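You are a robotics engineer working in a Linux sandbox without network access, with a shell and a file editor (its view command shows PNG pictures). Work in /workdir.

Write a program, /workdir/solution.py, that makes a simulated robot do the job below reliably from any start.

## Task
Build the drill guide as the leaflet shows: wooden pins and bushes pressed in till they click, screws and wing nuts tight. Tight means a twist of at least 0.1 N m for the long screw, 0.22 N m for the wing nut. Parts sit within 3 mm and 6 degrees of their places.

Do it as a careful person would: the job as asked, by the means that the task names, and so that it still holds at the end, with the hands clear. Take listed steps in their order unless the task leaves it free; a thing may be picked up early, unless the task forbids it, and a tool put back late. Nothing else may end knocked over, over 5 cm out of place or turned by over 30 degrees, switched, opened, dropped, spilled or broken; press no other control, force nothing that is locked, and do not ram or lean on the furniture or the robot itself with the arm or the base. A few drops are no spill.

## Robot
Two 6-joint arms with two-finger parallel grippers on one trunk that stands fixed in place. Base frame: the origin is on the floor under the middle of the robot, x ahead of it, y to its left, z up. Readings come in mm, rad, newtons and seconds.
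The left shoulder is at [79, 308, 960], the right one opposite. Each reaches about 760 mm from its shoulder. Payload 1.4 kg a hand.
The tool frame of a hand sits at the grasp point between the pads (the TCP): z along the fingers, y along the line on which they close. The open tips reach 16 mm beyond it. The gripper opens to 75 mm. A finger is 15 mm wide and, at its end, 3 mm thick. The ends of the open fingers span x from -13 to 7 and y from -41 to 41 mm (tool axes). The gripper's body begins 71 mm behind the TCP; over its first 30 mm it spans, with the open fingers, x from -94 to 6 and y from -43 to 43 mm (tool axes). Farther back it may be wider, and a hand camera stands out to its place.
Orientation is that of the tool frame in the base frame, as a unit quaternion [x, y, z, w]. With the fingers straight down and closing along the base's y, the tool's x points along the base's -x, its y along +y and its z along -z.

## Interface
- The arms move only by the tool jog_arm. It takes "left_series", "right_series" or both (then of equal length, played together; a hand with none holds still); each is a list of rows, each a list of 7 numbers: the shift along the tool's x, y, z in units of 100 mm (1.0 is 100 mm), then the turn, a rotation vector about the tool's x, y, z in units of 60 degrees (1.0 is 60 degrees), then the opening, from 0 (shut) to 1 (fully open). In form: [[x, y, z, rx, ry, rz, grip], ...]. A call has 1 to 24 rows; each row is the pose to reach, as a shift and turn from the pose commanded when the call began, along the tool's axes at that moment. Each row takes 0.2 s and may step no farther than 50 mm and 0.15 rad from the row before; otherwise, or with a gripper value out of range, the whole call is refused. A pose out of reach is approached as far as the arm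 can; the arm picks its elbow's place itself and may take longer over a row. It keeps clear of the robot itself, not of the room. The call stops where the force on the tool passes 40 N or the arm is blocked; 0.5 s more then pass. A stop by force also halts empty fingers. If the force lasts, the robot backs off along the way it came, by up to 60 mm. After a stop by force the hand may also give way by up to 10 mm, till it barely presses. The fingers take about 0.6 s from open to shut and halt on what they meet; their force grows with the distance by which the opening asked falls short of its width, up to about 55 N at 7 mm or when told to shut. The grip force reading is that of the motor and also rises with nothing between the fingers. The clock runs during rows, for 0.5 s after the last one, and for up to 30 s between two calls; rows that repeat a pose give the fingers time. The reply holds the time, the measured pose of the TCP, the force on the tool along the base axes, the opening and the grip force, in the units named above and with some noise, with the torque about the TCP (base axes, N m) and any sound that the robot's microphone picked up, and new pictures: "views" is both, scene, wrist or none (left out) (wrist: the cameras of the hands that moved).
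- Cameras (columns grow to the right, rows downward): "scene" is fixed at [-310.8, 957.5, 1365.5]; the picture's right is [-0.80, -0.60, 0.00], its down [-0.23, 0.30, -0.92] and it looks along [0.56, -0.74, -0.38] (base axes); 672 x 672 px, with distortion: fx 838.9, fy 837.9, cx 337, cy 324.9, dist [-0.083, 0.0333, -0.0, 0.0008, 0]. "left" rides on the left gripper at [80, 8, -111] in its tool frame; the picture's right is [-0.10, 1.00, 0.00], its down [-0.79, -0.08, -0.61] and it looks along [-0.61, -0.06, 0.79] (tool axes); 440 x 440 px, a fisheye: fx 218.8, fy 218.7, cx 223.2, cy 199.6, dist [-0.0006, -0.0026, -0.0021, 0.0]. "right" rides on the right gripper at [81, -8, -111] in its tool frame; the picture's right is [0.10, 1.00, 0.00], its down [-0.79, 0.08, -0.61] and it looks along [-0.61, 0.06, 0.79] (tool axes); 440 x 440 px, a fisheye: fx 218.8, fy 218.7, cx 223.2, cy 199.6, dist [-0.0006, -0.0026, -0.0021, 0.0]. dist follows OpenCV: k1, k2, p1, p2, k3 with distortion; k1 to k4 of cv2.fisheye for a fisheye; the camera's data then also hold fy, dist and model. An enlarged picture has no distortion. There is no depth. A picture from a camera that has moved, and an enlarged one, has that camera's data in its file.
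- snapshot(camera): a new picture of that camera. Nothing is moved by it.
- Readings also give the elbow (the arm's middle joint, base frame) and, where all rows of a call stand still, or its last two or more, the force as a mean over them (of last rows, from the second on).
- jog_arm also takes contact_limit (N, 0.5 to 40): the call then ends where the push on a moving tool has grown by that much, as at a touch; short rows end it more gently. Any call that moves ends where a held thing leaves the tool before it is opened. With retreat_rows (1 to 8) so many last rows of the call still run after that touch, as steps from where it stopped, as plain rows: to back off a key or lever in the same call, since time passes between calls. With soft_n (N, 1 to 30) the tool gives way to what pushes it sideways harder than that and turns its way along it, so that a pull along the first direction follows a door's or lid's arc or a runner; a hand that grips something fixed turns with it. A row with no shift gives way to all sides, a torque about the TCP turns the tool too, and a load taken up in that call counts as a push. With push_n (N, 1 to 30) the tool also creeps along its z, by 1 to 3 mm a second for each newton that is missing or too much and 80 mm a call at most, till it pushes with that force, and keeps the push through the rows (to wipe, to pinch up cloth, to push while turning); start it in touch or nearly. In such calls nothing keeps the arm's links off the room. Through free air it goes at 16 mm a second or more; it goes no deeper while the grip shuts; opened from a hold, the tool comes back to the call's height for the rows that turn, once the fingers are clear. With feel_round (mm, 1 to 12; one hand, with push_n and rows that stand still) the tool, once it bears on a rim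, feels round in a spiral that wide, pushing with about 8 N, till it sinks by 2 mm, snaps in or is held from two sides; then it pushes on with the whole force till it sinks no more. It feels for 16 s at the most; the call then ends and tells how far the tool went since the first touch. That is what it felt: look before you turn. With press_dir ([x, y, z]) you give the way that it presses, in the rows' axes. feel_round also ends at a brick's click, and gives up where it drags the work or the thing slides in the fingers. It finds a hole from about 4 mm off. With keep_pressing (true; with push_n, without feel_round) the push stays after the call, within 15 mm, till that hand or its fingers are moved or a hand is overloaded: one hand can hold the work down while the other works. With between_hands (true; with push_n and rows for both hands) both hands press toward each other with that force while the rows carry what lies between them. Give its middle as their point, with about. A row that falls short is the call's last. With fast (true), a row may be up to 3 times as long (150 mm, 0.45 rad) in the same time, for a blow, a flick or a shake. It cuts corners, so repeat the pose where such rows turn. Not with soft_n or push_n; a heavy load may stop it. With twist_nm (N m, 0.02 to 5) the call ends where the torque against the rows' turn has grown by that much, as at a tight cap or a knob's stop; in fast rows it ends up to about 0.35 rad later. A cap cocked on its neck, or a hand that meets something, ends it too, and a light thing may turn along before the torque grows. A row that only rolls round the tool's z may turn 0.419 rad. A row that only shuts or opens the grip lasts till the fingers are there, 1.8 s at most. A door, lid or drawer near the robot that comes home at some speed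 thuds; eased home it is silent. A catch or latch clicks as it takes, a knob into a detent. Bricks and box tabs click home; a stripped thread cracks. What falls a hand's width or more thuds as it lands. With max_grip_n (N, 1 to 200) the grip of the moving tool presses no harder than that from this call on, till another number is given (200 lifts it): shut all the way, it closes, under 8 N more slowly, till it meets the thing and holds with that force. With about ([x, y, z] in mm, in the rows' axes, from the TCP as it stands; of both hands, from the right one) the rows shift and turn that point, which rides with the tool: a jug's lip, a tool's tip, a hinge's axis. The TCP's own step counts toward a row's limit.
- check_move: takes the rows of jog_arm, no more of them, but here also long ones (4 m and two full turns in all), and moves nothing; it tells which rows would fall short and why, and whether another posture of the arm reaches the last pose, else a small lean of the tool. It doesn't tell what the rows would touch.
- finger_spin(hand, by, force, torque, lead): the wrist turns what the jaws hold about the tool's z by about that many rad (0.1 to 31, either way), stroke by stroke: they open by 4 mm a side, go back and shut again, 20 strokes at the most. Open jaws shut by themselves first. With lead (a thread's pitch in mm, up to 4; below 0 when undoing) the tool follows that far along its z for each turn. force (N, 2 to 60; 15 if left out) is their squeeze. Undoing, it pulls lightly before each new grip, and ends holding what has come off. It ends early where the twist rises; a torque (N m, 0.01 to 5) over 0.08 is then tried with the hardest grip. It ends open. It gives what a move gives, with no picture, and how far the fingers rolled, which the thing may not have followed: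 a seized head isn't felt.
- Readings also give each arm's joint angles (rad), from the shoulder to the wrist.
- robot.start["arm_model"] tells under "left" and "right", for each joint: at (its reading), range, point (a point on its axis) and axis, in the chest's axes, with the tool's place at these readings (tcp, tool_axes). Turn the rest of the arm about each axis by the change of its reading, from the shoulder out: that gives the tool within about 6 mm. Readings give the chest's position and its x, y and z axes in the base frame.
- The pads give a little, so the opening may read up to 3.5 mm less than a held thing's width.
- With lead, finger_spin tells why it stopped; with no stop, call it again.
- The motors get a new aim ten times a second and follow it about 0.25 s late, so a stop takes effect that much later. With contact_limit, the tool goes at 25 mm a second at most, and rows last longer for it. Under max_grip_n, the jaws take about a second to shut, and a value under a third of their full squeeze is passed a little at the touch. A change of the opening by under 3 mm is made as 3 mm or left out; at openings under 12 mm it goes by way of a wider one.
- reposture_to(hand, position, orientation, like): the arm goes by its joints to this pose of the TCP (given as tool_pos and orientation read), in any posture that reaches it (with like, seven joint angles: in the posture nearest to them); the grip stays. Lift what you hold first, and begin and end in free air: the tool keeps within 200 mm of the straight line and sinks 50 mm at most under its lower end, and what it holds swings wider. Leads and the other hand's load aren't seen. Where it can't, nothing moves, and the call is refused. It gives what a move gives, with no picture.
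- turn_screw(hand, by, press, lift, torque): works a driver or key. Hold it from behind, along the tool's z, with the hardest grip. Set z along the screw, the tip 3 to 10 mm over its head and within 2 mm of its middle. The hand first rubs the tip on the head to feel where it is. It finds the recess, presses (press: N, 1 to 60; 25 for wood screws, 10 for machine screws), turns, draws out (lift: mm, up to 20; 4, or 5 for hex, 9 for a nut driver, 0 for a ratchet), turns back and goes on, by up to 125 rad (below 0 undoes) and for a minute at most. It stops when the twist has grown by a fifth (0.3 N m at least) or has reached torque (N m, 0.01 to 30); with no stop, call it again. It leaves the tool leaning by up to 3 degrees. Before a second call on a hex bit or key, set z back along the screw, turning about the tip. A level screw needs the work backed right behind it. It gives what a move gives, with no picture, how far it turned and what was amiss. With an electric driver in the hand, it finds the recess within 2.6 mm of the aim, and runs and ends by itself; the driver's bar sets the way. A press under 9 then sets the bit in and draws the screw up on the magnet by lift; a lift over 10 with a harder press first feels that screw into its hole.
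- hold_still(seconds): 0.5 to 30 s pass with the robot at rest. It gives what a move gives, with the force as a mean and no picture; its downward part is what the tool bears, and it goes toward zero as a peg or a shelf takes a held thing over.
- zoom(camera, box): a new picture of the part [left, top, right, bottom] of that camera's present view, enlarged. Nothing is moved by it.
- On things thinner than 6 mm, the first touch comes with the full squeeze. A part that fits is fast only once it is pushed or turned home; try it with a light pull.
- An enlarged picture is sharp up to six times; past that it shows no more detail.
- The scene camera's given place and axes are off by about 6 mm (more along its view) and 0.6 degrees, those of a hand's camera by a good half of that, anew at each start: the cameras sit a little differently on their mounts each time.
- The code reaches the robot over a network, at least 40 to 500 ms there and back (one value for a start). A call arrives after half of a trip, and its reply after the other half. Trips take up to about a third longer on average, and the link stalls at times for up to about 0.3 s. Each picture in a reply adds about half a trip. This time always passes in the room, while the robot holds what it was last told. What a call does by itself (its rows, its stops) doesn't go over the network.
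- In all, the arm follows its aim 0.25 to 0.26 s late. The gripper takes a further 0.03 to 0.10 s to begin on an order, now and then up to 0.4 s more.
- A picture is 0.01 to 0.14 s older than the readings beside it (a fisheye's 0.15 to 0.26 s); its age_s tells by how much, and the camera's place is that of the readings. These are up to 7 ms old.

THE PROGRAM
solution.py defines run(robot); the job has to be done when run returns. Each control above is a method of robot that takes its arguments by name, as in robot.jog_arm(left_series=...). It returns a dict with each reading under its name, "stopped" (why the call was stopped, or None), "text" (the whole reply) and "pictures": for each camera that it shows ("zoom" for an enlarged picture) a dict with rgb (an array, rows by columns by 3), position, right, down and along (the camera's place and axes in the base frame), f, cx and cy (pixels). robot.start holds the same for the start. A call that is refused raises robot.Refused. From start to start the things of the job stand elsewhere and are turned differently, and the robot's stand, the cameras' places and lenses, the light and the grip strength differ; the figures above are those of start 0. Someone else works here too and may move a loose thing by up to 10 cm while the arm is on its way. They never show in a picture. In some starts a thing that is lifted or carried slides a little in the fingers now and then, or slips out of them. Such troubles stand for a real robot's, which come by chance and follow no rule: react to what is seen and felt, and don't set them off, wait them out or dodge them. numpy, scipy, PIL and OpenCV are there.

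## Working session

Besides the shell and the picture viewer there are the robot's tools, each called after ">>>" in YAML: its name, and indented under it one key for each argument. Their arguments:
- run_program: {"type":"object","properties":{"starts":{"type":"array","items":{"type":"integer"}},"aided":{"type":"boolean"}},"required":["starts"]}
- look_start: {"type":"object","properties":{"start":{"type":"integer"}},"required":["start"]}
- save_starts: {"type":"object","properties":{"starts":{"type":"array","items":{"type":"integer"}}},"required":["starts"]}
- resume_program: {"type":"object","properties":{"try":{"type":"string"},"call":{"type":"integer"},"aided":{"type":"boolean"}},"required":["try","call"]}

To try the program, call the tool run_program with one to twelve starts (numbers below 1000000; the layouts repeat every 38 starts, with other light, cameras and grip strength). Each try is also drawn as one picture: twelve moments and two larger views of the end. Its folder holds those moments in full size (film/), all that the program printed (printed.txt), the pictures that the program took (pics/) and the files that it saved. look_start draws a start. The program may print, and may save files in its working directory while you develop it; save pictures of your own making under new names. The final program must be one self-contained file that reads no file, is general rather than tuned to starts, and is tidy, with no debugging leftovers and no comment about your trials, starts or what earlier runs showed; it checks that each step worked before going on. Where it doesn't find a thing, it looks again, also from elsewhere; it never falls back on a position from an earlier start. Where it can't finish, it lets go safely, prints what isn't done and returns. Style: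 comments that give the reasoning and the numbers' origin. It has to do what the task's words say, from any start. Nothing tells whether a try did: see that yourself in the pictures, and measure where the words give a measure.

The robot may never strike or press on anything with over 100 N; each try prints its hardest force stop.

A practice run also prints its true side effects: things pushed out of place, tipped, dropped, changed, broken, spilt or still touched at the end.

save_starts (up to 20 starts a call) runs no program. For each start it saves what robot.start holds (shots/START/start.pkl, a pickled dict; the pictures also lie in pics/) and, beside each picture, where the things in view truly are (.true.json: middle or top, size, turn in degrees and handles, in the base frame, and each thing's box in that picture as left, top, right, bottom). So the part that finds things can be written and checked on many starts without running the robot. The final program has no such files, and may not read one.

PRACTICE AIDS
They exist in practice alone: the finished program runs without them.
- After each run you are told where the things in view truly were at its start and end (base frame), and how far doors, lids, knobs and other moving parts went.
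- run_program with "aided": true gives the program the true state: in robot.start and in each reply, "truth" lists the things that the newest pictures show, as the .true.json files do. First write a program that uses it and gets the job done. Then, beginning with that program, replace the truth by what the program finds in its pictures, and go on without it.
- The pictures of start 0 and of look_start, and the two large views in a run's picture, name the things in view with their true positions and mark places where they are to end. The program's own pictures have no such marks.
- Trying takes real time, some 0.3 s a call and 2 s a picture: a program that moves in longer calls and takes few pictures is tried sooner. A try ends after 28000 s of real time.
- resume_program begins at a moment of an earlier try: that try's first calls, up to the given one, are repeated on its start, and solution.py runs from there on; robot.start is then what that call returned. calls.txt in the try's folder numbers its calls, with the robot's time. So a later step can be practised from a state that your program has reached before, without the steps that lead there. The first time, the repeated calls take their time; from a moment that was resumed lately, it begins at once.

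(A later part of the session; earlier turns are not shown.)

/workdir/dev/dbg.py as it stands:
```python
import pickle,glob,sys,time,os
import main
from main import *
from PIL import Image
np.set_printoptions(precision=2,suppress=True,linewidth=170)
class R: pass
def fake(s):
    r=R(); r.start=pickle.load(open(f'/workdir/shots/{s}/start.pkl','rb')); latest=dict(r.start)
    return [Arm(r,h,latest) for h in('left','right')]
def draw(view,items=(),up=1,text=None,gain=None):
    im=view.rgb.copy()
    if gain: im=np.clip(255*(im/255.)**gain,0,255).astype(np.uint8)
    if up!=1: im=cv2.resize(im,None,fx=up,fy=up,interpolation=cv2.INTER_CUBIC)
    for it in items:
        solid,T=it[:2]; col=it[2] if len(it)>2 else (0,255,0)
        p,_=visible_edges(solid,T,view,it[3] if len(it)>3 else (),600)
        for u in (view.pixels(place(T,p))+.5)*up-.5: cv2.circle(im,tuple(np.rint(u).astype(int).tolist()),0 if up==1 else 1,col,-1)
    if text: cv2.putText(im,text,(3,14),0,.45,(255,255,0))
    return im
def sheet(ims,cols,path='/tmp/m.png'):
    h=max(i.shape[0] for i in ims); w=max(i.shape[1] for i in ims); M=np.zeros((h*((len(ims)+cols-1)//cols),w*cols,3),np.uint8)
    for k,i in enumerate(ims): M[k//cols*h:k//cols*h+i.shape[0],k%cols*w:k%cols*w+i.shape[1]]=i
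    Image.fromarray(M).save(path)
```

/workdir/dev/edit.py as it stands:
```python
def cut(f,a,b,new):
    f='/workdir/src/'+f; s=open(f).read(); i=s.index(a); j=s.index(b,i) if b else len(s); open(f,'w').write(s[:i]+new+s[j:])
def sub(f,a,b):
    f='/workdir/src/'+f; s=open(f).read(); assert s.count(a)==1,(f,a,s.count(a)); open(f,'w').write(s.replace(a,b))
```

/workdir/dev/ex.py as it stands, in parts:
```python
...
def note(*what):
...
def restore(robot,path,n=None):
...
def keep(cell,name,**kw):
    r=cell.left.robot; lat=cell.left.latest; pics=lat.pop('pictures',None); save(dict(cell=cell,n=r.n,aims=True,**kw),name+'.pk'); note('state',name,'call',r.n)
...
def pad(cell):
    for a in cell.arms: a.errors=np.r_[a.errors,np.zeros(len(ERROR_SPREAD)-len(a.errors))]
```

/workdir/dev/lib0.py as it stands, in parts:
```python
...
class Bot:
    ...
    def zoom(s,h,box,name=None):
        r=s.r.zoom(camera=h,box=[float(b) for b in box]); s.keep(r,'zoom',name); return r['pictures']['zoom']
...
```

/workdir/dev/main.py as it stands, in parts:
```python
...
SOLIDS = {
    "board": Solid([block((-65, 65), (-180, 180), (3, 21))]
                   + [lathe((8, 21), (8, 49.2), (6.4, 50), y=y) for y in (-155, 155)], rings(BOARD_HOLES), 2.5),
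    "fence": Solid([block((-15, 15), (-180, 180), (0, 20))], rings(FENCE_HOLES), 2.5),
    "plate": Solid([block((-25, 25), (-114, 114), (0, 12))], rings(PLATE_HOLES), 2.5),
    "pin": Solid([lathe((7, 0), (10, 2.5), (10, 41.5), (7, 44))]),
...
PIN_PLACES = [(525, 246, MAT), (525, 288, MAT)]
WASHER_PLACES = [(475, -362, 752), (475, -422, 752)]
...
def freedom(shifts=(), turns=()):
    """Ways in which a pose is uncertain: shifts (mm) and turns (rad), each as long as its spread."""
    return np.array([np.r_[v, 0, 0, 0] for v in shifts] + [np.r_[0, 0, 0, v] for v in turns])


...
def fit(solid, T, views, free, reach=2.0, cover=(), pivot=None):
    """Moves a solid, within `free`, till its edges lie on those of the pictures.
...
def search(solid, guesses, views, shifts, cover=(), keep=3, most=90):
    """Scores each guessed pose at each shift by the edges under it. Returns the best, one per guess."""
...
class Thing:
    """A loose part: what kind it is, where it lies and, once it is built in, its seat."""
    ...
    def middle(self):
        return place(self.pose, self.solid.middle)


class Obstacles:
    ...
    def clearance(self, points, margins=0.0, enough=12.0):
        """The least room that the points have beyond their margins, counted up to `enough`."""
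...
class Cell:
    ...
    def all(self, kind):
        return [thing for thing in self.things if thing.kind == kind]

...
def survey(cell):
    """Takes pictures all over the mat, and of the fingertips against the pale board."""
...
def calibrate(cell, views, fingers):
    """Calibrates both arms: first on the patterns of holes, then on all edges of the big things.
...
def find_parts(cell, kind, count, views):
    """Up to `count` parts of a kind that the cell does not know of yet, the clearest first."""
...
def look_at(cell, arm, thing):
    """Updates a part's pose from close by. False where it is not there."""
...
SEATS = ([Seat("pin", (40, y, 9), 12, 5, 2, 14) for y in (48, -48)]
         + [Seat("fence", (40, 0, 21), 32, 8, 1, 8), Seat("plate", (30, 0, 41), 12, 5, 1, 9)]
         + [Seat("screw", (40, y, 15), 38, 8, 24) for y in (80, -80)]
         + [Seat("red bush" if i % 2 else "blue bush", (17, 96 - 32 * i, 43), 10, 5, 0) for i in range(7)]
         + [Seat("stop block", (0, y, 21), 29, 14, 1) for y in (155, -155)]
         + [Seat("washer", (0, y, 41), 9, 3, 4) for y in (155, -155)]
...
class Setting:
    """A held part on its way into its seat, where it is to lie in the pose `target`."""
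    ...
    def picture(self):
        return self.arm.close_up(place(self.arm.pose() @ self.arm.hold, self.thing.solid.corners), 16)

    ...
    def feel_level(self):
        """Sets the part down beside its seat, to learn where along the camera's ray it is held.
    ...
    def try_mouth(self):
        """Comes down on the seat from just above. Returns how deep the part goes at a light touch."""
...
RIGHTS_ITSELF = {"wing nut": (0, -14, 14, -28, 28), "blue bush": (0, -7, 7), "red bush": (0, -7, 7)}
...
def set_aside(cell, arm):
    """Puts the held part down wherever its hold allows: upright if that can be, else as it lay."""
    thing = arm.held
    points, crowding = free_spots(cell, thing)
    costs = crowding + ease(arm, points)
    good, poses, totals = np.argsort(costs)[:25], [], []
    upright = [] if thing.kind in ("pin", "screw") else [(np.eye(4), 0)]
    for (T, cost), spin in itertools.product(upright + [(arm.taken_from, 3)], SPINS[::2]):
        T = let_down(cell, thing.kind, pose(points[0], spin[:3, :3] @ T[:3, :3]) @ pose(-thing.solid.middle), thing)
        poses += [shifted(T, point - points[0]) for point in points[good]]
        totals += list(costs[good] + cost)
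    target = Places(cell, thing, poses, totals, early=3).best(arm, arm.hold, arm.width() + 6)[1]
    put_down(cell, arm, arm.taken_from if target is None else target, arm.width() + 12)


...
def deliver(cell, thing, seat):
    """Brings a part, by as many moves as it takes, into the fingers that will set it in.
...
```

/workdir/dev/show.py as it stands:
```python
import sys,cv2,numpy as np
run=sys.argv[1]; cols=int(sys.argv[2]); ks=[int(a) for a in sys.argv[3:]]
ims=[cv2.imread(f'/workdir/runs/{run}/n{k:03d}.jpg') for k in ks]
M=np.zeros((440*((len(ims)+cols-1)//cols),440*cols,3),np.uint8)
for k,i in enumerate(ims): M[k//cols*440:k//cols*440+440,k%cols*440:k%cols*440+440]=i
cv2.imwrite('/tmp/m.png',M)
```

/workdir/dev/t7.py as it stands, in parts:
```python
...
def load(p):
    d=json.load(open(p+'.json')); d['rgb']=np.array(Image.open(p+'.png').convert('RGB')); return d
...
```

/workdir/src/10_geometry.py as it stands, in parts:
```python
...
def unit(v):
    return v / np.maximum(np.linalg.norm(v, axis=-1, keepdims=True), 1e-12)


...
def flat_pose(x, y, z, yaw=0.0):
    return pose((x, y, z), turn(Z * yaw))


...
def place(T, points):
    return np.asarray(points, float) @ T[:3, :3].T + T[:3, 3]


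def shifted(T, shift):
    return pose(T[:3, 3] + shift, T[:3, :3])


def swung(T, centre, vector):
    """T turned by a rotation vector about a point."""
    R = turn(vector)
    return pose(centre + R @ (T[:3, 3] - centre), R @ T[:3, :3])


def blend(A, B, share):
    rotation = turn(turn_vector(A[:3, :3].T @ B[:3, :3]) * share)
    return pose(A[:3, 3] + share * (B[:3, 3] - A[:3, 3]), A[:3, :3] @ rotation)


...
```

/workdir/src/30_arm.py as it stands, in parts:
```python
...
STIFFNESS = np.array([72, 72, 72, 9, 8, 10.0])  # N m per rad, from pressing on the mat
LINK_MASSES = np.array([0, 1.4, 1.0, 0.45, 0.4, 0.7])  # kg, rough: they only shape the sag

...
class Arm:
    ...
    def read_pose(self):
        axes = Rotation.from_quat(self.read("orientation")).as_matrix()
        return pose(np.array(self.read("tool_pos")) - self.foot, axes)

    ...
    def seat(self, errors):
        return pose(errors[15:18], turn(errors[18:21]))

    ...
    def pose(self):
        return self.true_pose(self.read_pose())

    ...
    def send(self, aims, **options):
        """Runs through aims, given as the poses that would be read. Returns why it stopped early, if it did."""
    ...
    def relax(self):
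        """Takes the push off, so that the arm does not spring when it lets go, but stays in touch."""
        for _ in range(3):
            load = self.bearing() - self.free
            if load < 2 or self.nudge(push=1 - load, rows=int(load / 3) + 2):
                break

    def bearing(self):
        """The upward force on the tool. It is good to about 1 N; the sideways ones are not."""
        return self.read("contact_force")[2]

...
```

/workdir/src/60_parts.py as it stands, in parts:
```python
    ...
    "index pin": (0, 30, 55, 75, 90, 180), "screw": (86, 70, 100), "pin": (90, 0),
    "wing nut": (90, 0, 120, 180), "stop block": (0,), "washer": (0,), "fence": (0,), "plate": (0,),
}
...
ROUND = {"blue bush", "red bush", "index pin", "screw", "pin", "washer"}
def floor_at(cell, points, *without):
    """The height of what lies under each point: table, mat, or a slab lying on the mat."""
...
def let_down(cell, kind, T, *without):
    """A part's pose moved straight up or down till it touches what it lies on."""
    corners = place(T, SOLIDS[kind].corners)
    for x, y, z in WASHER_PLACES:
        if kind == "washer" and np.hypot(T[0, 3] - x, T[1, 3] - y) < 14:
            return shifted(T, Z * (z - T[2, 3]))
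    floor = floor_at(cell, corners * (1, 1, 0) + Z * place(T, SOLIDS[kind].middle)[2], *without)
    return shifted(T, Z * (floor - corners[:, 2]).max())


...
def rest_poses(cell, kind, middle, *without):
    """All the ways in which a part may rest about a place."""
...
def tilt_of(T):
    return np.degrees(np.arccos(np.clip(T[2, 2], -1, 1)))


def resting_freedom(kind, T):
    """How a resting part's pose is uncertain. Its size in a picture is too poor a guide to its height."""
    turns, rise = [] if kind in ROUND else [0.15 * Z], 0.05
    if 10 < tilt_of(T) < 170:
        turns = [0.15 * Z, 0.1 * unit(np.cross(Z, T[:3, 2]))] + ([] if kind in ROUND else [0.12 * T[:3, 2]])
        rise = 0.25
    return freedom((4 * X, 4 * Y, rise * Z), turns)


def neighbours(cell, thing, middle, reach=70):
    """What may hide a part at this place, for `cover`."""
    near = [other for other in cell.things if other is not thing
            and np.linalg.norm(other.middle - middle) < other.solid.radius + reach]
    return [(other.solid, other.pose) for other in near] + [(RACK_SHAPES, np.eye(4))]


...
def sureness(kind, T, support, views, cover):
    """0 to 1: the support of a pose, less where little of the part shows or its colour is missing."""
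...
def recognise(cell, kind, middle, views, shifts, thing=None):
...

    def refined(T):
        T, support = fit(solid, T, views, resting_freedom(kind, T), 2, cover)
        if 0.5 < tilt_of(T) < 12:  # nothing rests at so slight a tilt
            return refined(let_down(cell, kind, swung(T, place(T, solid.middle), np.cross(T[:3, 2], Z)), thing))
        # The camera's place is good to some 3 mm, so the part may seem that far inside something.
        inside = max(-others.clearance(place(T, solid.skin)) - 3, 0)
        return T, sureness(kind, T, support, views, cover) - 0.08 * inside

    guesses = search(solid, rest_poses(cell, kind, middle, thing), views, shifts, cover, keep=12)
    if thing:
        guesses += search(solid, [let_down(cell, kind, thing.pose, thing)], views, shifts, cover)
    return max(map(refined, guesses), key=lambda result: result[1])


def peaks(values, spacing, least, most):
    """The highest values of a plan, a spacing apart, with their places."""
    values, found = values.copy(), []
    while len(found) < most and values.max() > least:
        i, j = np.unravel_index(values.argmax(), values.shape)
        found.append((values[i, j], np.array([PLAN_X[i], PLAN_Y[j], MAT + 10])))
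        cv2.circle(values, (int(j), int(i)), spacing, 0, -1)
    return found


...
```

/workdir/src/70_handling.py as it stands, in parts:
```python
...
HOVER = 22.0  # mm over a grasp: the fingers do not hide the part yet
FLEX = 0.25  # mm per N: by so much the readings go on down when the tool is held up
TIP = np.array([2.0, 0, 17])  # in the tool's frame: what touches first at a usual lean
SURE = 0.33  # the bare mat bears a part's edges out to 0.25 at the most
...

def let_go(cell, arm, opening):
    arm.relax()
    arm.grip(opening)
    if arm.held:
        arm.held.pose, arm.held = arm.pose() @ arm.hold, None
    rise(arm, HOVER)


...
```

>>> resume_program:
  try: "062_start1"
  call: 1691

```text
start 1: the program crashed; ended at 3009 s after 52 calls; force stops 0; side effects: none; picture: runs/063_start1/film.png
truly, at the start (base frame, mm): guide fence middle [355.0, -112.0, 752.0], turned -90.0 degrees; bush plate middle [285.0, -112.0, 748.0], turned -90.0 degrees; stop block middle [263.0, -304.0, 752.0], turned 74.0 degrees; wide washer middle [375.0, -362.0, 753.0], turned -90.0 degrees; stop block middle [256.0, -367.0, 752.0], turned 109.0 degrees; wide washer middle [375.0, -422.0, 753.0], turned -90.0 degrees; index pin middle [286.0, 70.0, 762.0], turned 119.0 degrees; blue drill bush middle [235.0, 220.0, 752.0], turned -147.0 degrees; red drill bush middle [265.0, 158.0, 752.0], turned 107.0 degrees; blue drill bush middle [332.0, 207.0, 753.0], turned -84.0 degrees; red drill bush middle [465.0, 236.0, 752.0], turned 31.0 degrees; blue drill bush middle [237.0, 305.0, 752.0], turned 131.0 degrees; red drill bush middle [379.0, 158.0, 752.0], turned 106.0 degrees; blue drill bush middle [230.0, 162.0, 752.0], turned 78.0 degrees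; locating pin middle [425.0, 288.0, 764.0], turned -90.0 degrees; long screw middle [260.0, 34.0, 746.0], turned -19.0 degrees
truly, at the end (base frame, mm): guide fence middle [508.0, -112.0, 773.0], turned -90.0 degrees; bush plate middle [499.0, -112.0, 789.0], turned -90.0 degrees; stop block middle [469.0, 43.0, 773.0], turned 89.0 degrees; wide washer middle [470.0, 43.0, 784.0], turned -90.0 degrees; stop block middle [468.0, -267.0, 773.0], turned -90.0 degrees; wide washer middle [468.0, -266.0, 784.0], turned 8.0 degrees; index pin middle [293.0, 92.0, 750.0], turned 150.0 degrees; blue drill bush middle [486.0, -144.0, 795.0], turned -85.0 degrees; red drill bush middle [486.0, -176.0, 795.0], turned 14.0 degrees; blue drill bush middle [486.0, -208.0, 795.0], turned -175.0 degrees; red drill bush middle [486.0, -112.0, 795.0], turned -30.0 degrees; blue drill bush middle [485.0, -16.0, 795.0], turned 35.0 degrees; red drill bush middle [485.0, -48.0, 795.0], turned 13.0 degrees; blue drill bush middle [486.0, -80.0, 795.0], turned -102.0 degrees; long screw middle [509.0, -32.0, 778.0], turned 83.0 degrees; wing nut middle [476.0, -490.0, 750.0], turned 9.0 degrees
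[1691] plan wing nut [ 582.9 -380.8  749.7] 93 [(13.6, 'r', 3, False)]
[1693] look wing nut 0.71 [ 1.8 -2.5  0.4] 93.14 #0
[1699] grip 9.20 10 [0.7 0.3 1.2] [0.2 0.7 0.7]
[1703] in hand wing nut 0.74 [-2.9 -0.4  2. ] [-0.8  0.6 -0.1] #1
[1709] plan wing nut [ 457.8 -275.7  757.2] 90 [(16.3, 'l', 51, True), (9.9, 'r', -21, False)]
[1712] look wing nut 0.72 [ 1.   1.7 -7.6] 83.19 #2
[1712] plan wing nut [ 458.8 -273.9  749.6] 83 [(15.6, 'l', 54, True), (9.7, 'r', -21, False)]
[1714] look wing nut 0.64 [ 0.6 -2.4 -0.1] 90.11 #3
[1714] plan wing nut [ 459.5 -276.4  749.5] 90 [(18.1, 'l', 54, True), (11.4, 'r', -21, False)]
[1716] look wing nut 0.77 [0.5 2.9 0.2] 83.23 #4
[1716] plan wing nut [ 460.  -273.4  749.6] 83 [(21.5, 'r', 27, True), (11.0, 'r', -21, False)]
[1718] look wing nut 0.82 [-0.  -0.1  1. ] 82.47 #5
[1724] grip 38.00 38 [-0.2  0.3  0.5] [0.1 1.  0.4]
[1728] in hand wing nut 0.68 [-0.8  0.6  0.1] [-0.2 -0.7 -0.4] #6
[1736] plan wing nut [446.9 -50.  757.2] 12 [(0.1, 'l', 9, True)]
[1741] look wing nut 0.53 [-2.6  0.9 -5.7] 0.00 #7
[1741] plan wing nut [444.2 -49.1 751.5] 0 [(0.0, 'l', 15, True)]
[1743] look wing nut 0.54 [-5.4  4.2 -1.9] 180.00 #8
[1743] plan wing nut [438.8 -44.9 749.6] 180 []
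Traceback (most recent call last):
  File "solution.py", line 9, in run
    arm,target=deliver(cell,t,seat); keep(cell,f'f{i}a',arm=arm,target=target)
               ~~~~~~~^^^^^^^^^^^^^
  File "/workdir/dev/main.py", line 2136, in deliver
    raise Trouble(f"no hand gets at the {thing.kind} at {thing.middle.round()}")
main.Trouble: no hand gets at the wing nut at [439. -45. 750.]
```

```bash
cd /workdir && python dev/show.py 063_start1 4 1 2 3 4 5 6 7 8; grep -E "NOTE \[17(0[4-9]|29|3[0-5])\] lower" runs/063_start1/log.txt | cut -c1-80
```

```text
  NOTE [1704] lower [ 0.6  0.9 -5.6] 0.00
  NOTE [1705] lower [ 0.4  0.5 -3.4] 0.05
  NOTE [1706] lower [ 0.3  0.4 -2.9] 6.00
  NOTE [1729] lower [-0.2 -1.3 -7.3] 0.00
  NOTE [1730] lower [ 0.4 -0.3 -3.6] -0.15
  NOTE [1731] lower [ 0.5 -0.3 -2.6] 1.60
  NOTE [1732] lower [-0.4  0.3 -2.7] 2.10
  NOTE [1733] lower [-0.3  0.2 -2.3] 4.00
```

View /tmp/m.png

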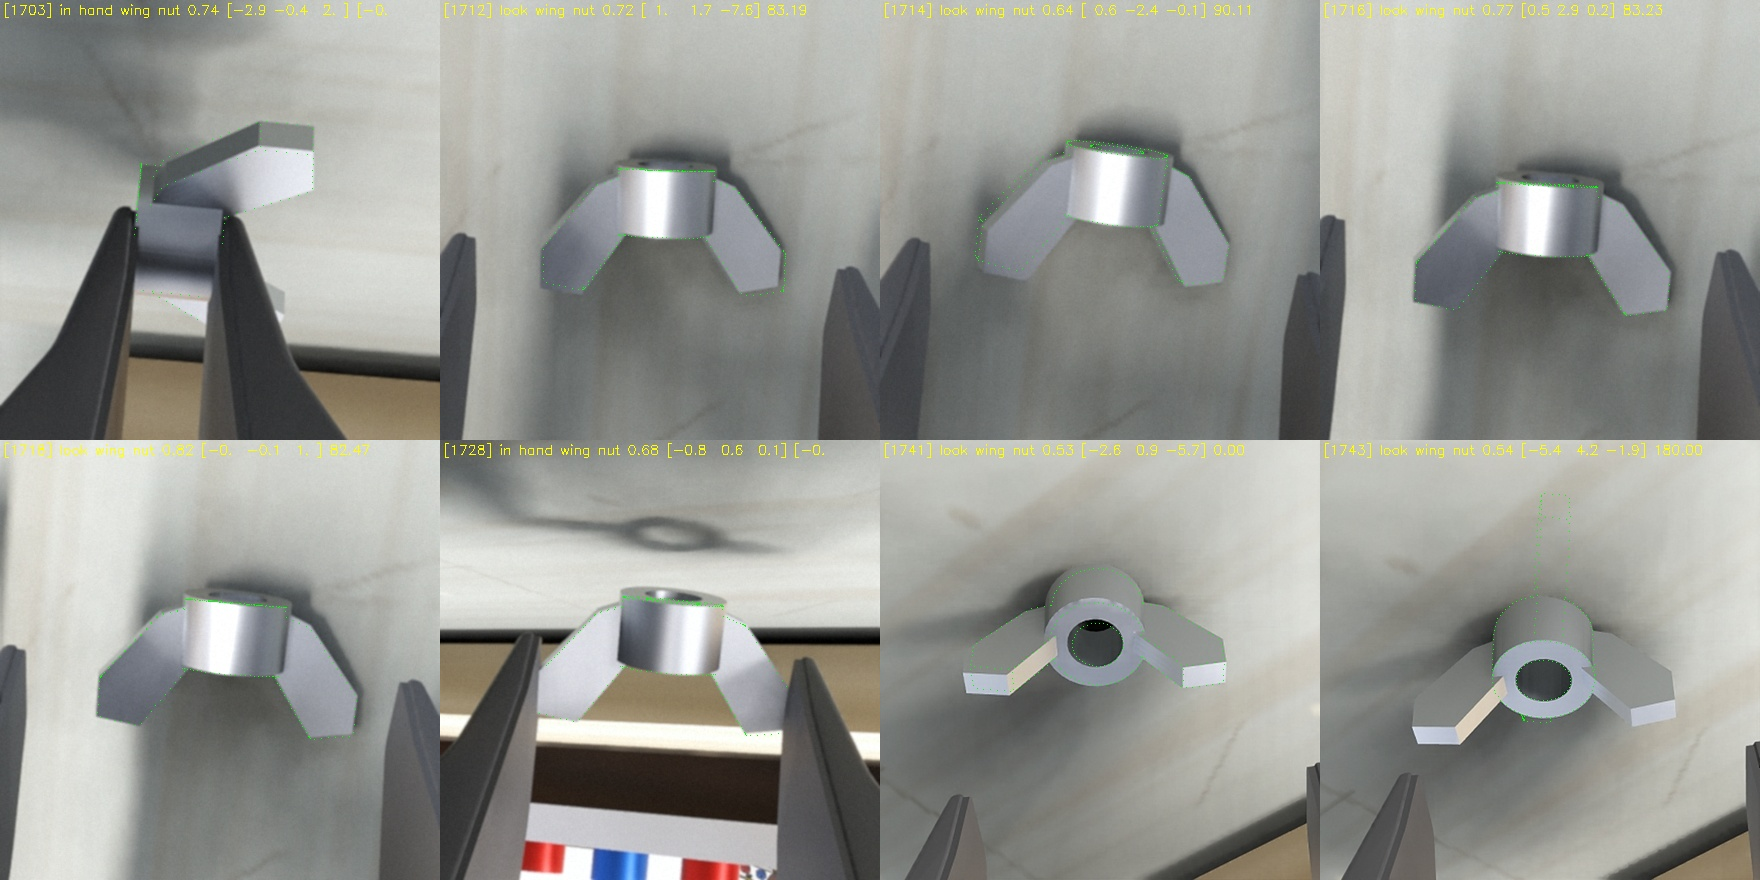

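```bash
cd /workdir && cat > /tmp/e.py <<'EOF'
import sys; sys.path.insert(0,'/workdir/dev')
from edit import *
sub('60_parts.py','"wing nut": (90, 0, 120, 180)','"wing nut": (90, 0, 60, 115)')
sub('60_parts.py','''    corners = place(T, SOLIDS[kind].corners)
    for x, y, z''','''    for x, y, z''')
sub('60_parts.py','''    floor = floor_at(cell, corners * (1, 1, 0) + Z * place(T, SOLIDS[kind].middle)[2], *without)
    return shifted(T, Z * (floor - corners[:, 2]).max())''','''    floor = floor_at(cell, place(T, SOLIDS[kind].middle[None]), *without)[0]
    return shifted(T, Z * (floor - place(T, SOLIDS[kind].corners)[:, 2].min()))''')
cut('60_parts.py','def resting_freedom','def neighbours','''def resting_freedom(kind, T, rays):
    """How a resting part's pose is uncertain. Along the rays it may move to make up for its size."""
    turns = [] if kind in ROUND else [0.15 * Z]
    if 10 < tilt_of(T) < 170:
        tipping = unit(np.cross(Z, T[:3, 2]))
        turns = [0.15 * Z, 0.1 * tipping] if kind in ROUND else [0.15 * Z, 0.01 * tipping, 0.12 * T[:3, 2]]
    return freedom((4 * X, 4 * Y, *rays), turns)


''')
cut('60_parts.py','    def refined(T):','def peaks','''    def refined(T):
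        # A part's size in a picture is a poor guide to its range (3 % are 4 mm): what it rests on tells that.
        ray = unit(sum(unit(middle - view.eye) for view in views))
        T, support = fit(solid, T, views, resting_freedom(kind, T, [ray]), 2, cover)
        if 0.5 < tilt_of(T) < 12:  # nothing rests at so slight a tilt
            return refined(let_down(cell, kind, swung(T, place(T, solid.middle), np.cross(T[:3, 2], Z)), thing))
        farther = (let_down(cell, kind, T, thing) - T)[2, 3] / ray[2]
        rests = shifted(T, ray * farther)
        # The camera's place is good to some 3 mm, so the part may seem that far inside something.
        inside = max(-others.clearance(place(rests, solid.skin)) - 3, 0)
        return rests, sureness(kind, T, support, views, cover) - 0.08 * inside - 0.03 * max(abs(farther) - 6, 0)

    guesses = search(solid, rest_poses(cell, kind, middle, thing), views, shifts, cover, keep=12)
    if thing:
        guesses += search(solid, [let_down(cell, kind, thing.pose, thing)], views, shifts, cover)
    return max(map(refined, guesses), key=lambda result: result[1])


''')
cut('30_arm.py','        for _ in range(3):\n            load = self.bearing()','    def bearing','''        load = self.bearing() - self.free
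        if load > 2:
            rest, rows = shifted(self.read_pose(), Z * FLEX * (load - 1)), int(load / 4) + 2
            self.send([blend(self.aim, rest, min((i + 1) / rows, 1)) for i in range(rows + 1)])

''')
sub('70_handling.py','FLEX = 0.25  # mm per N: by so much the readings go on down when the tool is held up\n','')
sub('30_arm.py','LINK_MASSES =','FLEX = 0.25  # mm per N: by so much the readings go on down when the tool is held up\nLINK_MASSES =')
sub('70_handling.py','''    if arm.held:
        arm.held.pose, arm.held = arm.pose() @ arm.hold, None
''','''    if arm.held:
        arm.held.pose, arm.held = arm.pose() @ arm.hold, None
''')
sub('70_handling.py','''    let_go(cell, arm, opening)


def look_in_hand''','''    thing = arm.held
    let_go(cell, arm, opening)
    if thing.kind in RIGHTS_ITSELF and tilt_of(thing.pose) < 35:
        thing.pose = swung(thing.pose, thing.pose[:3, 3], unit(np.cross(thing.pose[:3, 2], Z)) * np.radians(tilt_of(thing.pose)))
    thing.pose = let_down(cell, thing.kind, thing.pose, thing)


def look_in_hand''')
EOF
python /tmp/e.py && python build.py; sed -n 1,40p dev/t11.py; sed -n 1,30p dev/t13.py; ls runs/063_start1/pics | tail -5
```

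```text
# recalibrate saved surveys with the corrected fingertips; find the parts again
from ex import *
for s in map(int,sys.argv[1:]):
    d=pickle.load(open(f'../runs/014_start{s}/survey.pk','rb')); cell,views,fingers=d['cell'],d['views'],d['fingers']
    old=pickle.load(open(f'../runs/014_start{s}/found.pk','rb'))
    fingers=[(v,n,p-(.7,0,1.5),*r) for v,n,p,*r in fingers]
    poses,miss,_=calibrate(cell,views,fingers)
    cell.things=[Thing(k,T) for k,T in poses.items()]
    cell.things+=[Thing('pin',pose(p)) for p in PIN_PLACES]+[Thing('washer',pose(p)) for p in WASHER_PLACES]
    for kind,n in (('stop block',2),('blue bush',4),('red bush',3),('index pin',1),('wing nut',2),('screw',2)): cell.things+=find_parts(cell,kind,n,views)[:n]
    pickle.dump(dict(cell=cell,n=old['n']),open(f'../runs/014_start{s}/found2.pk','wb'))
    print(s,round(miss,2),[(a.eye()-b.eye())[:3,3] for a,b in zip(cell.arms,old['cell'].arms)],len(cell.things))
from ex import *
import glob,os
os.chdir('/tmp')
cell=unpickle('/workdir/runs/056_start1/e11c.pk')['cell']; t=[t for t in cell.all('blue bush') if not t.seat][0]
stems=sorted(glob.glob('/workdir/runs/056_start1/pics/*zoom.json'),key=lambda f:int(os.path.basename(f).split('_')[0]))[-9:]
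T0=t.pose
for f,h in zip(stems,'rllllrlll'):
    log=None
    best=[]
    for arm in cell.arms:
        v=load_view(arm,f[:-5]); best.append((abs(v.lens['right']@v.tool[:3,1]-0.995)+(arm.slack(v.tool)<0),v))
    h=[l.split()[2] for l in open('/workdir/runs/056_start1/log.txt') if ' zoom ' in l][-9:][stems.index(f)]
    v=load_view(cell.left if h=='l' else cell.right,f[:-5]); t.pose=T0 if len(IMS)<2 else T1; t0=time.time()
    T,s=recognise(cell,t.kind,t.middle,[v],view_grid(v,t.middle,9,.8,.55),t)
    if len(IMS)==1: T1=T
    note(h,(v,t.solid,T),s,place(T,t.solid.middle),tilt_of(T),np.degrees(heading(T[:3,2])),time.time()-t0)
sheet(IMS,5)
1829_zoom.png
1842_zoom.json
1842_zoom.png
1844_zoom.json
1844_zoom.png
```

```bash
cd /workdir && cat > dev/t22.py <<'EOF'
# find_parts on the saved surveys against the truth
import sys; sys.path.insert(0,'/workdir/dev')
from ex import *
import os,json,glob
OFF={0:(0,0),1:(-100,0),2:(100,-50),3:(0,100),4:(-100,50),5:(0,100),6:(-100,0),7:(0,-50),8:(0,50),9:(0,-50),10:(-50,-50),11:(-50,100),12:(50,100),13:(100,100),14:(50,0),15:(-100,50),16:(50,0),17:(-50,50),18:(50,100),19:(-100,100)}
NAMES={'stop block':'stop block','blue drill bush':'blue bush','red drill bush':'red bush','index pin':'index pin','wing nut':'wing nut','long screw':'screw'}
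def truth(s):
    out={}
    for f in glob.glob(f'/workdir/shots/{s}/pics/*.true.json'):
        for t in json.load(open(f))['things']:
            if t['name'] in NAMES: out[tuple(np.round(t['centre']))]=(NAMES[t['name']],np.array(t['centre'])-(*OFF[s],0),t.get('tilt'))
    return list(out.values())
if __name__=='__main__':
  for s in map(int,sys.argv[1:]):
    f=f'/workdir/runs/014_start{s}/cal3.pk'
    if not os.path.exists(f):
        d=pickle.load(open(f'/workdir/runs/014_start{s}/survey.pk','rb')); cell,views,fingers=d['cell'],d['views'],d['fingers']; pad(cell)
        fingers=[(v,n,p-(.7,0,1.5),*r) for v,n,p,*r in fingers]
        poses,miss,_=calibrate(cell,views,fingers)
        for v in views: v.field=None
        pickle.dump((cell,views,poses),open(f,'wb'))
    cell,views,poses=pickle.load(open(f,'rb')); t0=time.time()
    cell.things=[Thing(k,T) for k,T in poses.items()]
    cell.things+=[Thing('pin',pose(p)) for p in PIN_PLACES]+[Thing('washer',pose(p)) for p in WASHER_PLACES]
    for kind,n in (('stop block',2),('blue bush',4),('red bush',3),('index pin',1),('wing nut',2),('screw',2)): cell.things+=find_parts(cell,kind,n,views)
    tr=truth(s); bad=[]; es=[]
    for kind,c,tilt in tr:
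        m=min(cell.all(kind),key=lambda t:np.linalg.norm(t.middle-c),default=None)
        e=np.linalg.norm((m.middle-c)[:2]) if m else 999; es.append(e)
        if e>6 or (tilt is not None and abs(tilt_of(m.pose)-tilt)>20): bad.append((kind,c.round().tolist(),tilt,round(e),m and round(tilt_of(m.pose))))
    print(s,len(cell.things),len(tr),'med %.1f'%np.median(es),'%.0fs'%(time.time()-t0),bad,flush=True)
    pickle.dump(dict(cell=cell,n=pickle.load(open(f'/workdir/runs/014_start{s}/found.pk','rb'))['n']),open(f'/workdir/runs/014_start{s}/found3.pk','wb'))
EOF
export OMP_NUM_THREADS=1; (python dev/t22.py 0 1 2 4 5 6 > /tmp/a.txt 2>&1 & python dev/t22.py 7 13 14 17 18 19 > /tmp/b.txt 2>&1; wait); cat /tmp/a.txt /tmp/b.txt | cut -c1-330
```

```text
0 21 11 med 0.6 41s []
1 21 11 med 0.5 32s [('blue bush', [432.0, 207.0, 753.0], 45, 6, 20)]
2 21 11 med 0.6 41s [('blue bush', [561.0, 379.0, 738.0], 74, 8, 24)]
4 21 11 med 0.5 48s []
5 21 11 med 0.8 36s []
6 21 11 med 0.9 39s []
7 21 11 med 0.6 42s []
13 21 11 med 1.0 38s []
14 21 11 med 0.7 41s [('blue bush', [507.0, 374.0, 740.0], 180, 6, 21)]
17 21 11 med 0.7 39s []
18 21 11 med 0.7 41s []
19 21 11 med 0.6 38s [('red bush', [482.0, 113.0, 752.0], 0, 4, 24)]
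```

```bash
cd /workdir && cat > solution.py <<'EOF'
import sys; sys.path.insert(0,'/workdir/dev')
from ex import *
def run(robot):
    cell,r,d=restore(robot,'/workdir/runs/062_start1/f16c.pk',1743)
    cell.left.opening=48; cell.right.opening=50
    STATE['quiet']=('slide','push','stroke','state','pressed','work')
    board=cell.all('board')[0]
    i=17; seat=SEATS[i]
    t=[t for t in cell.all(seat.kind) if not t.seat][0]; t.pose=flat_pose(444,-49,742,0)
    look_at(cell,cell.left,t)
    arm,target=deliver(cell,t,seat); keep(cell,f'f{i}a',arm=arm,target=target)
    s=Setting(cell,arm,seat,target); s.feel_level(); keep(cell,f'f{i}b',s=s)
    for k in range(3):
        s.try_mouth(); keep(cell,f'f{i}c{k}',s=s); note('pic',(s.picture(),))
EOF
```

```text
(no output)
```

>>> resume_program:
  try: "063_start1"
  call: 1743

```text
start 1: the program ran to its end; ended at 3068 s after 54 calls; force stops 0; side effects: jig nut2 is still touched; picture: runs/064_start1/film.png
truly, at the start (base frame, mm): guide fence middle [355.0, -112.0, 752.0], turned -90.0 degrees; bush plate middle [285.0, -112.0, 748.0], turned -90.0 degrees; stop block middle [263.0, -304.0, 752.0], turned 74.0 degrees; wide washer middle [375.0, -362.0, 753.0], turned -90.0 degrees; stop block middle [256.0, -367.0, 752.0], turned 109.0 degrees; wide washer middle [375.0, -422.0, 753.0], turned -90.0 degrees; index pin middle [286.0, 70.0, 762.0], turned 119.0 degrees; blue drill bush middle [235.0, 220.0, 752.0], turned -147.0 degrees; red drill bush middle [265.0, 158.0, 752.0], turned 107.0 degrees; blue drill bush middle [332.0, 207.0, 753.0], turned -84.0 degrees; red drill bush middle [465.0, 236.0, 752.0], turned 31.0 degrees; blue drill bush middle [237.0, 305.0, 752.0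], turned 131.0 degrees; red drill bush middle [379.0, 158.0, 752.0], turned 106.0 degrees; blue drill bush middle [230.0, 162.0, 752.0], turned 78.0 degrees; locating pin middle [425.0, 288.0, 764.0], turned -90.0 degrees; long screw middle [260.0, 34.0, 746.0], turned -19.0 degrees
truly, at the end (base frame, mm): guide fence middle [506.0, -113.0, 773.0], turned -89.0 degrees; bush plate middle [496.0, -113.0, 789.0], turned -89.0 degrees; stop block middle [464.0, 41.0, 773.0], turned 91.0 degrees; wide washer middle [464.0, 42.0, 784.0], turned -88.0 degrees; stop block middle [468.0, -268.0, 773.0], turned -89.0 degrees; wide washer middle [468.0, -267.0, 784.0], turned 9.0 degrees; index pin middle [293.0, 92.0, 750.0], turned 150.0 degrees; blue drill bush middle [484.0, -145.0, 795.0], turned -84.0 degrees; red drill bush middle [485.0, -177.0, 795.0], turned 15.0 degrees; blue drill bush middle [485.0, -209.0, 795.0], turned -174.0 degrees; red drill bush middle [483.0, -113.0, 795.0], turned -29.0 degrees; blue drill bush middle [481.0, -17.0, 795.0], turned 36.0 degrees; red drill bush middle [482.0, -49.0, 795.0], turned 14.0 degrees; blue drill bush middle [483.0, -81.0, 795.0], turned -101.0 degrees; locating pin middle [507.0, -160.0, 773.0], turned 8.0 degrees; long screw middle [505.0, -32.0, 778.0], turned 85.0 degrees
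[1746] look wing nut 0.52 [ 0.3 -0.4  0. ] 0.00 #0
[1746] plan wing nut [444.3 -49.4 751.5] 0 [(0.0, 'l', 15, True)]
[1748] look wing nut 0.54 [-0.3 -0.6  0. ] 0.00 #1
[1752] lower [ 0.2  0.3 -1.6] 0.00
[1753] lower [-0.5 -0.2 -1.3] -0.40
[1754] lower [-0.1 -0.8  0.6] -0.10
[1755] grip 38.00 38 [0.5 0.7 0.4] [ 0.3 -0.4  0.8]
[1759] in hand wing nut 0.56 [-2.7 -2.4  3.3] [-0.2 -1.8 -0.1] #2
[1761] lower [ 0.5  0.2 -6.2] 0.00
[1762] lower [ 0.2  0.8 -6. ] 0.70
[1763] lower [-1.5  1.3 -4.5] 0.50
[1764] lower [-1.4  0.6 -2.4] 1.50
[1765] lower [-1.2  0.5 -2.3] 2.50
[1765] felt -2.94 2.50
[1767] in hand wing nut 0.44 [ 0.3 -0.1  0. ] [0.6 0.2 0.3] #4
[1768] lower [-0.4  0.2 -6.1] 0.00
[1769] lower [ 0.1 -0.1 -3.1] 0.35
[1770] lower [ 0.2 -0.   0.1] 0.00
[1771] lower [-0.6 -0.4  1.3] 0.60
[1772] lower [-0.8 -0.4  1.5] 1.70
[1773] lower [-0.8 -0.4  1.9] 2.10
[1774] lower [-0.8 -0.5  2.4] 1.90
[1775] lower [-0.4  0.   3. ] 4.30
[1775] hop [ 0.4 -0.  -3. ] 1.88
[1776] pic #6
[1778] in hand wing nut 0.41 [ 0.8 -0.1  0. ] [0.6 0.9 1.7] #7
[1780] lower [-0.2  0.2 -4.9] 0.00
[1781] lower [ 2.1 -1.6 -2.8] -0.30
[1782] lower [ 0.7 -0.1  1.8] 0.30
[1783] lower [ 0.4 -0.6  2.5] -0.10
[1784] lower [-0.6 -1.5  2.6] 3.20
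[1784] hop [ 0.6  1.5 -2.6] 1.83
[1785] pic #9
[1787] in hand wing nut 0.39 [ 0.4 -0.1  0. ] [0.7 0.6 1.3] #10
[1790] lower [ -2.1   1.  -12.8] 0.00
[1791] lower [ -0.3   0.8 -10.1] 0.25
[1792] lower [ 0.8  0.5 -5.4] -1.10
[1793] lower [-0.7 -0.4 -3.6] -1.60
[1794] lower [ 0.1  0.6 -1.4] -1.00
[1795] lower [-0.1  0.6  1.4] 0.50
[1796] lower [-0.2  0.5  1.5] 2.80
[1796] hop [ 0.2 -0.5 -1.5] 0.83
[1797] pic #12
```

```bash
cd /workdir && python dev/show.py 064_start1 4 0 1 2 4 6 7 9 10; awk '/^1775/,/^1781/' runs/064_start1/log.txt | cut -c1-150 | sed 's/jog_arm//'
```

```text
1775  l n=2 [1.6, 2.2, 3.5, -0.6, 0.2, 0.2, 0.0] {} -> t=3047.2 p=[466.1, 39.1, 812.6] F=[2.7, -1.5, 4.1] T=[0.38, 0.31, 0.0] w=38.0/54.8 {"lef
  NOTE [1775] lower [-0.4  0.   3. ] 4.30
  NOTE [1775] hop [ 0.4 -0.  -3. ] 1.88
  NOTE [1775] state f17c0 call 1775
1776 zoom l
  NOTE [1776] pic #6
1777  l n=4 [-8.6, -3.6, -20.4, 0.4, -0.9, 0.2, 0.0] {} -> t=3048.8 p=[467.8, 37.7, 820.8] F=[-0.4, 1.7, -0.5] T=[-0.06, -0.02, -0.01] w=37.6/5
1778 zoom l
  NOTE [1778] in hand wing nut 0.41 [ 0.8 -0.1  0. ] [0.6 0.9 1.7] #7
  NOTE [1778] work wing nut 0.42 [-2.9 -0.3  0. ] 0.29 #8
1779  l n=3 [0.5, 2.7, -0.2, -0.6, 0.1, 0.2, 0.0] {} -> t=3050.4 p=[465.7, 38.8, 820.8] F=[-2.0, 2.1, 0.6] T=[-0.02, -0.01, 0.02] w=37.6/54.8 {
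1780  l n=3 [-0.1, 0.8, 0.0, -0.2, -0.0, 0.1, 0.0] {} -> t=3051.7 p=[465.4, 39.3, 820.6] F=[1.5, -1.0, 0.2] T=[-0.04, -0.01, 0.03] w=37.6/54.9 
  NOTE [1780] lower [-0.2  0.2 -4.9] 0.00
1781  l n=2 [0.8, 0.1, 2.9, -0.0, 0.0, 0.0, 0.0] {} -> t=3052.7 p=[463.0, 41.1, 818.5] F=[-9.5, 8.1, -0.4] T=[-0.06, -0.04, 0.0] w=37.6/54.1 {"
```

View /tmp/m.png

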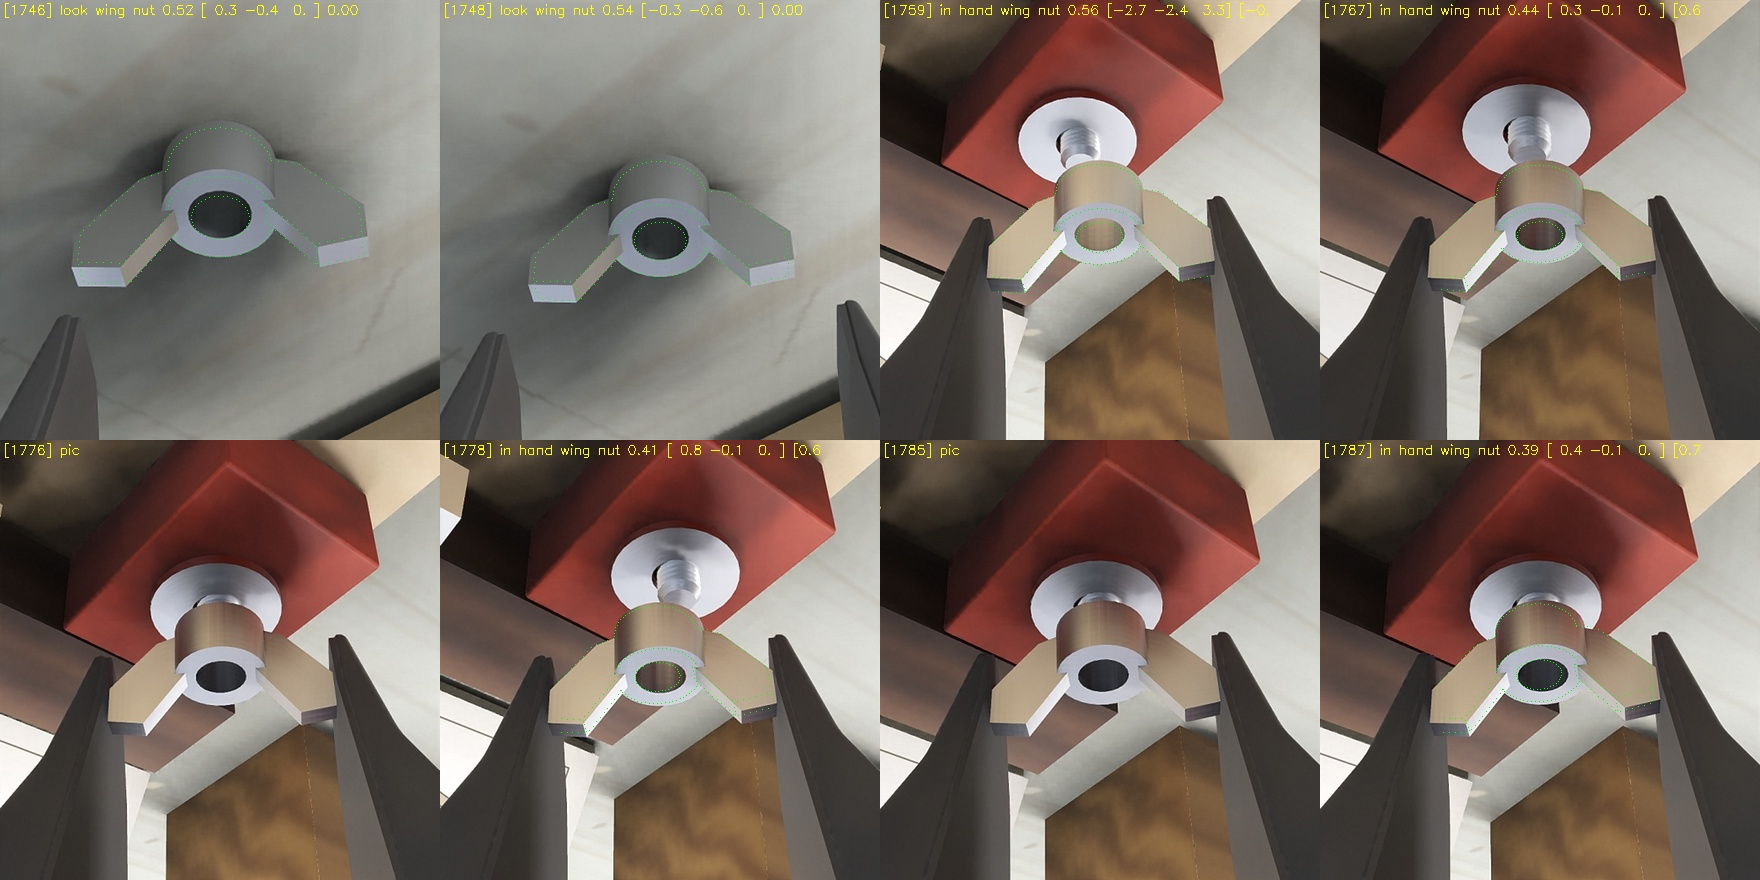

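```bash
cd /workdir && awk '/^1782/,/^1796/' runs/064_start1/log.txt | grep -v NOTE | sed 's/jog_arm//; s/{"left j.*//' | cut -c1-150; python - <<'EOF'
import cv2,glob
fs=sorted(glob.glob('/workdir/runs/064_start1/pics/*zoom.png'))
print(fs[-8:]); im=cv2.imread(fs[-6]); print(im.shape); h=im.shape[0]
cv2.imwrite('/tmp/m.png',cv2.resize(im[int(.1*h):int(.75*h),int(.2*h):int(.85*h)],(700,700),interpolation=cv2.INTER_CUBIC))
EOF
```

```text
1782  l n=2 [0.5, -1.8, 2.9, 0.4, -0.1, -0.2, 0.0] {} -> t=3053.7 p=[464.5, 39.6, 813.8] F=[8.6, -5.7, 0.5] T=[0.21, 0.09, -0.03] w=38.0/54.8 
1783  l n=2 [0.6, -0.4, 3.0, 0.1, -0.1, -0.0, 0.0] {} -> t=3054.8 p=[464.7, 40.1, 813.1] F=[2.3, -2.6, 0.1] T=[-0.09, -0.08, -0.05] w=37.6/54.7 
1784  l n=2 [0.9, -0.6, 2.9, 0.1, 0.0, -0.0, 0.0] {} -> t=3055.8 p=[465.7, 41.0, 813.0] F=[8.0, -5.9, 3.4] T=[-0.01, -0.1, 0.0] w=37.6/54.7 
1785 zoom l
1786  l n=4 [-3.1, -0.3, -11.6, 0.2, 0.8, 1.8, 0.0] {} -> t=3057.5 p=[464.6, 40.5, 813.6] F=[-4.2, 3.5, -3.3] T=[-0.28, -0.4, 0.1] w=38.0/55.6 
1787 zoom l
1788  l n=3 [0.4, 0.9, -5.8, -0.2, 0.3, 0.2, 0.0] {} -> t=3059.1 p=[462.4, 40.0, 814.3] F=[-2.6, 2.0, -3.8] T=[-0.06, -0.12, 0.07] w=37.6/55.5 
1789  l n=3 [-1.2, 0.1, -4.7, 0.0, 0.0, -0.0, 0.0] {} -> t=3060.3 p=[463.1, 40.2, 828.0] F=[-0.7, -0.1, -1.0] T=[0.01, -0.09, 0.01] w=37.6/55.6 
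1790  l n=3 [2.1, 0.0, 5.6, -0.0, 0.1, 0.1, 0.0] {} -> t=3061.6 p=[464.6, 38.9, 828.5] F=[1.3, -0.4, 1.2] T=[0.02, -0.01, 0.04] w=37.6/55.6 
1791  l n=2 [1.4, 1.4, 2.8, -0.3, 0.1, 0.1, 0.0] {} -> t=3062.6 p=[462.7, 39.1, 825.8] F=[0.4, -0.4, 1.7] T=[0.01, -0.02, 0.0] w=37.6/55.2 
1792  l n=2 [0.6, 0.4, 3.0, -0.1, -0.0, 0.0, 0.0] {} -> t=3063.7 p=[461.6, 39.3, 821.2] F=[-1.9, 0.8, 0.1] T=[0.03, -0.02, 0.03] w=37.6/55.2 
1793  l n=2 [0.1, -0.2, 3.1, 0.0, -0.1, -0.0, 0.0] {} -> t=3064.9 p=[463.1, 40.2, 819.3] F=[-4.3, 2.4, -0.4] T=[0.0, -0.01, 0.06] w=37.6/55.1 
1794  l n=2 [1.3, 0.0, 2.8, -0.0, 0.1, 0.0, 0.0] {} -> t=3065.9 p=[462.3, 39.2, 817.1] F=[-0.2, -0.3, 0.2] T=[0.04, 0.03, -0.01] w=37.6/55.7 
1795  l n=2 [0.4, 0.2, 3.0, -0.1, -0.1, -0.0, 0.0] {} -> t=3066.9 p=[462.5, 39.2, 814.3] F=[1.3, -0.3, 1.7] T=[0.0, 0.0, -0.01] w=37.6/54.7 
1796  l n=2 [0.5, 0.2, 3.0, -0.1, -0.0, 0.0, 0.0] {} -> t=3068.0 p=[462.6, 39.3, 814.2] F=[3.9, -2.2, 4.0] T=[0.06, 0.07, 0.0] w=37.6/55.4 
['/workdir/runs/064_start1/pics/1851_zoom.png', '/workdir/runs/064_start1/pics/1862_zoom.png', '/workdir/runs/064_start1/pics/1870_zoom.png', '/workdir/runs/064_start1/pics/1879_zoom.png', '/workdir/runs/064_start1/pics/1881_zoom.png', '/workdir/runs/064_start1/pics/1888_zoom.png', '/workdir/runs/064_start1/pics/1890_zoom.png', '/workdir/runs/064_start1/pics/1900_zoom.png']
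(440, 440, 3)
```

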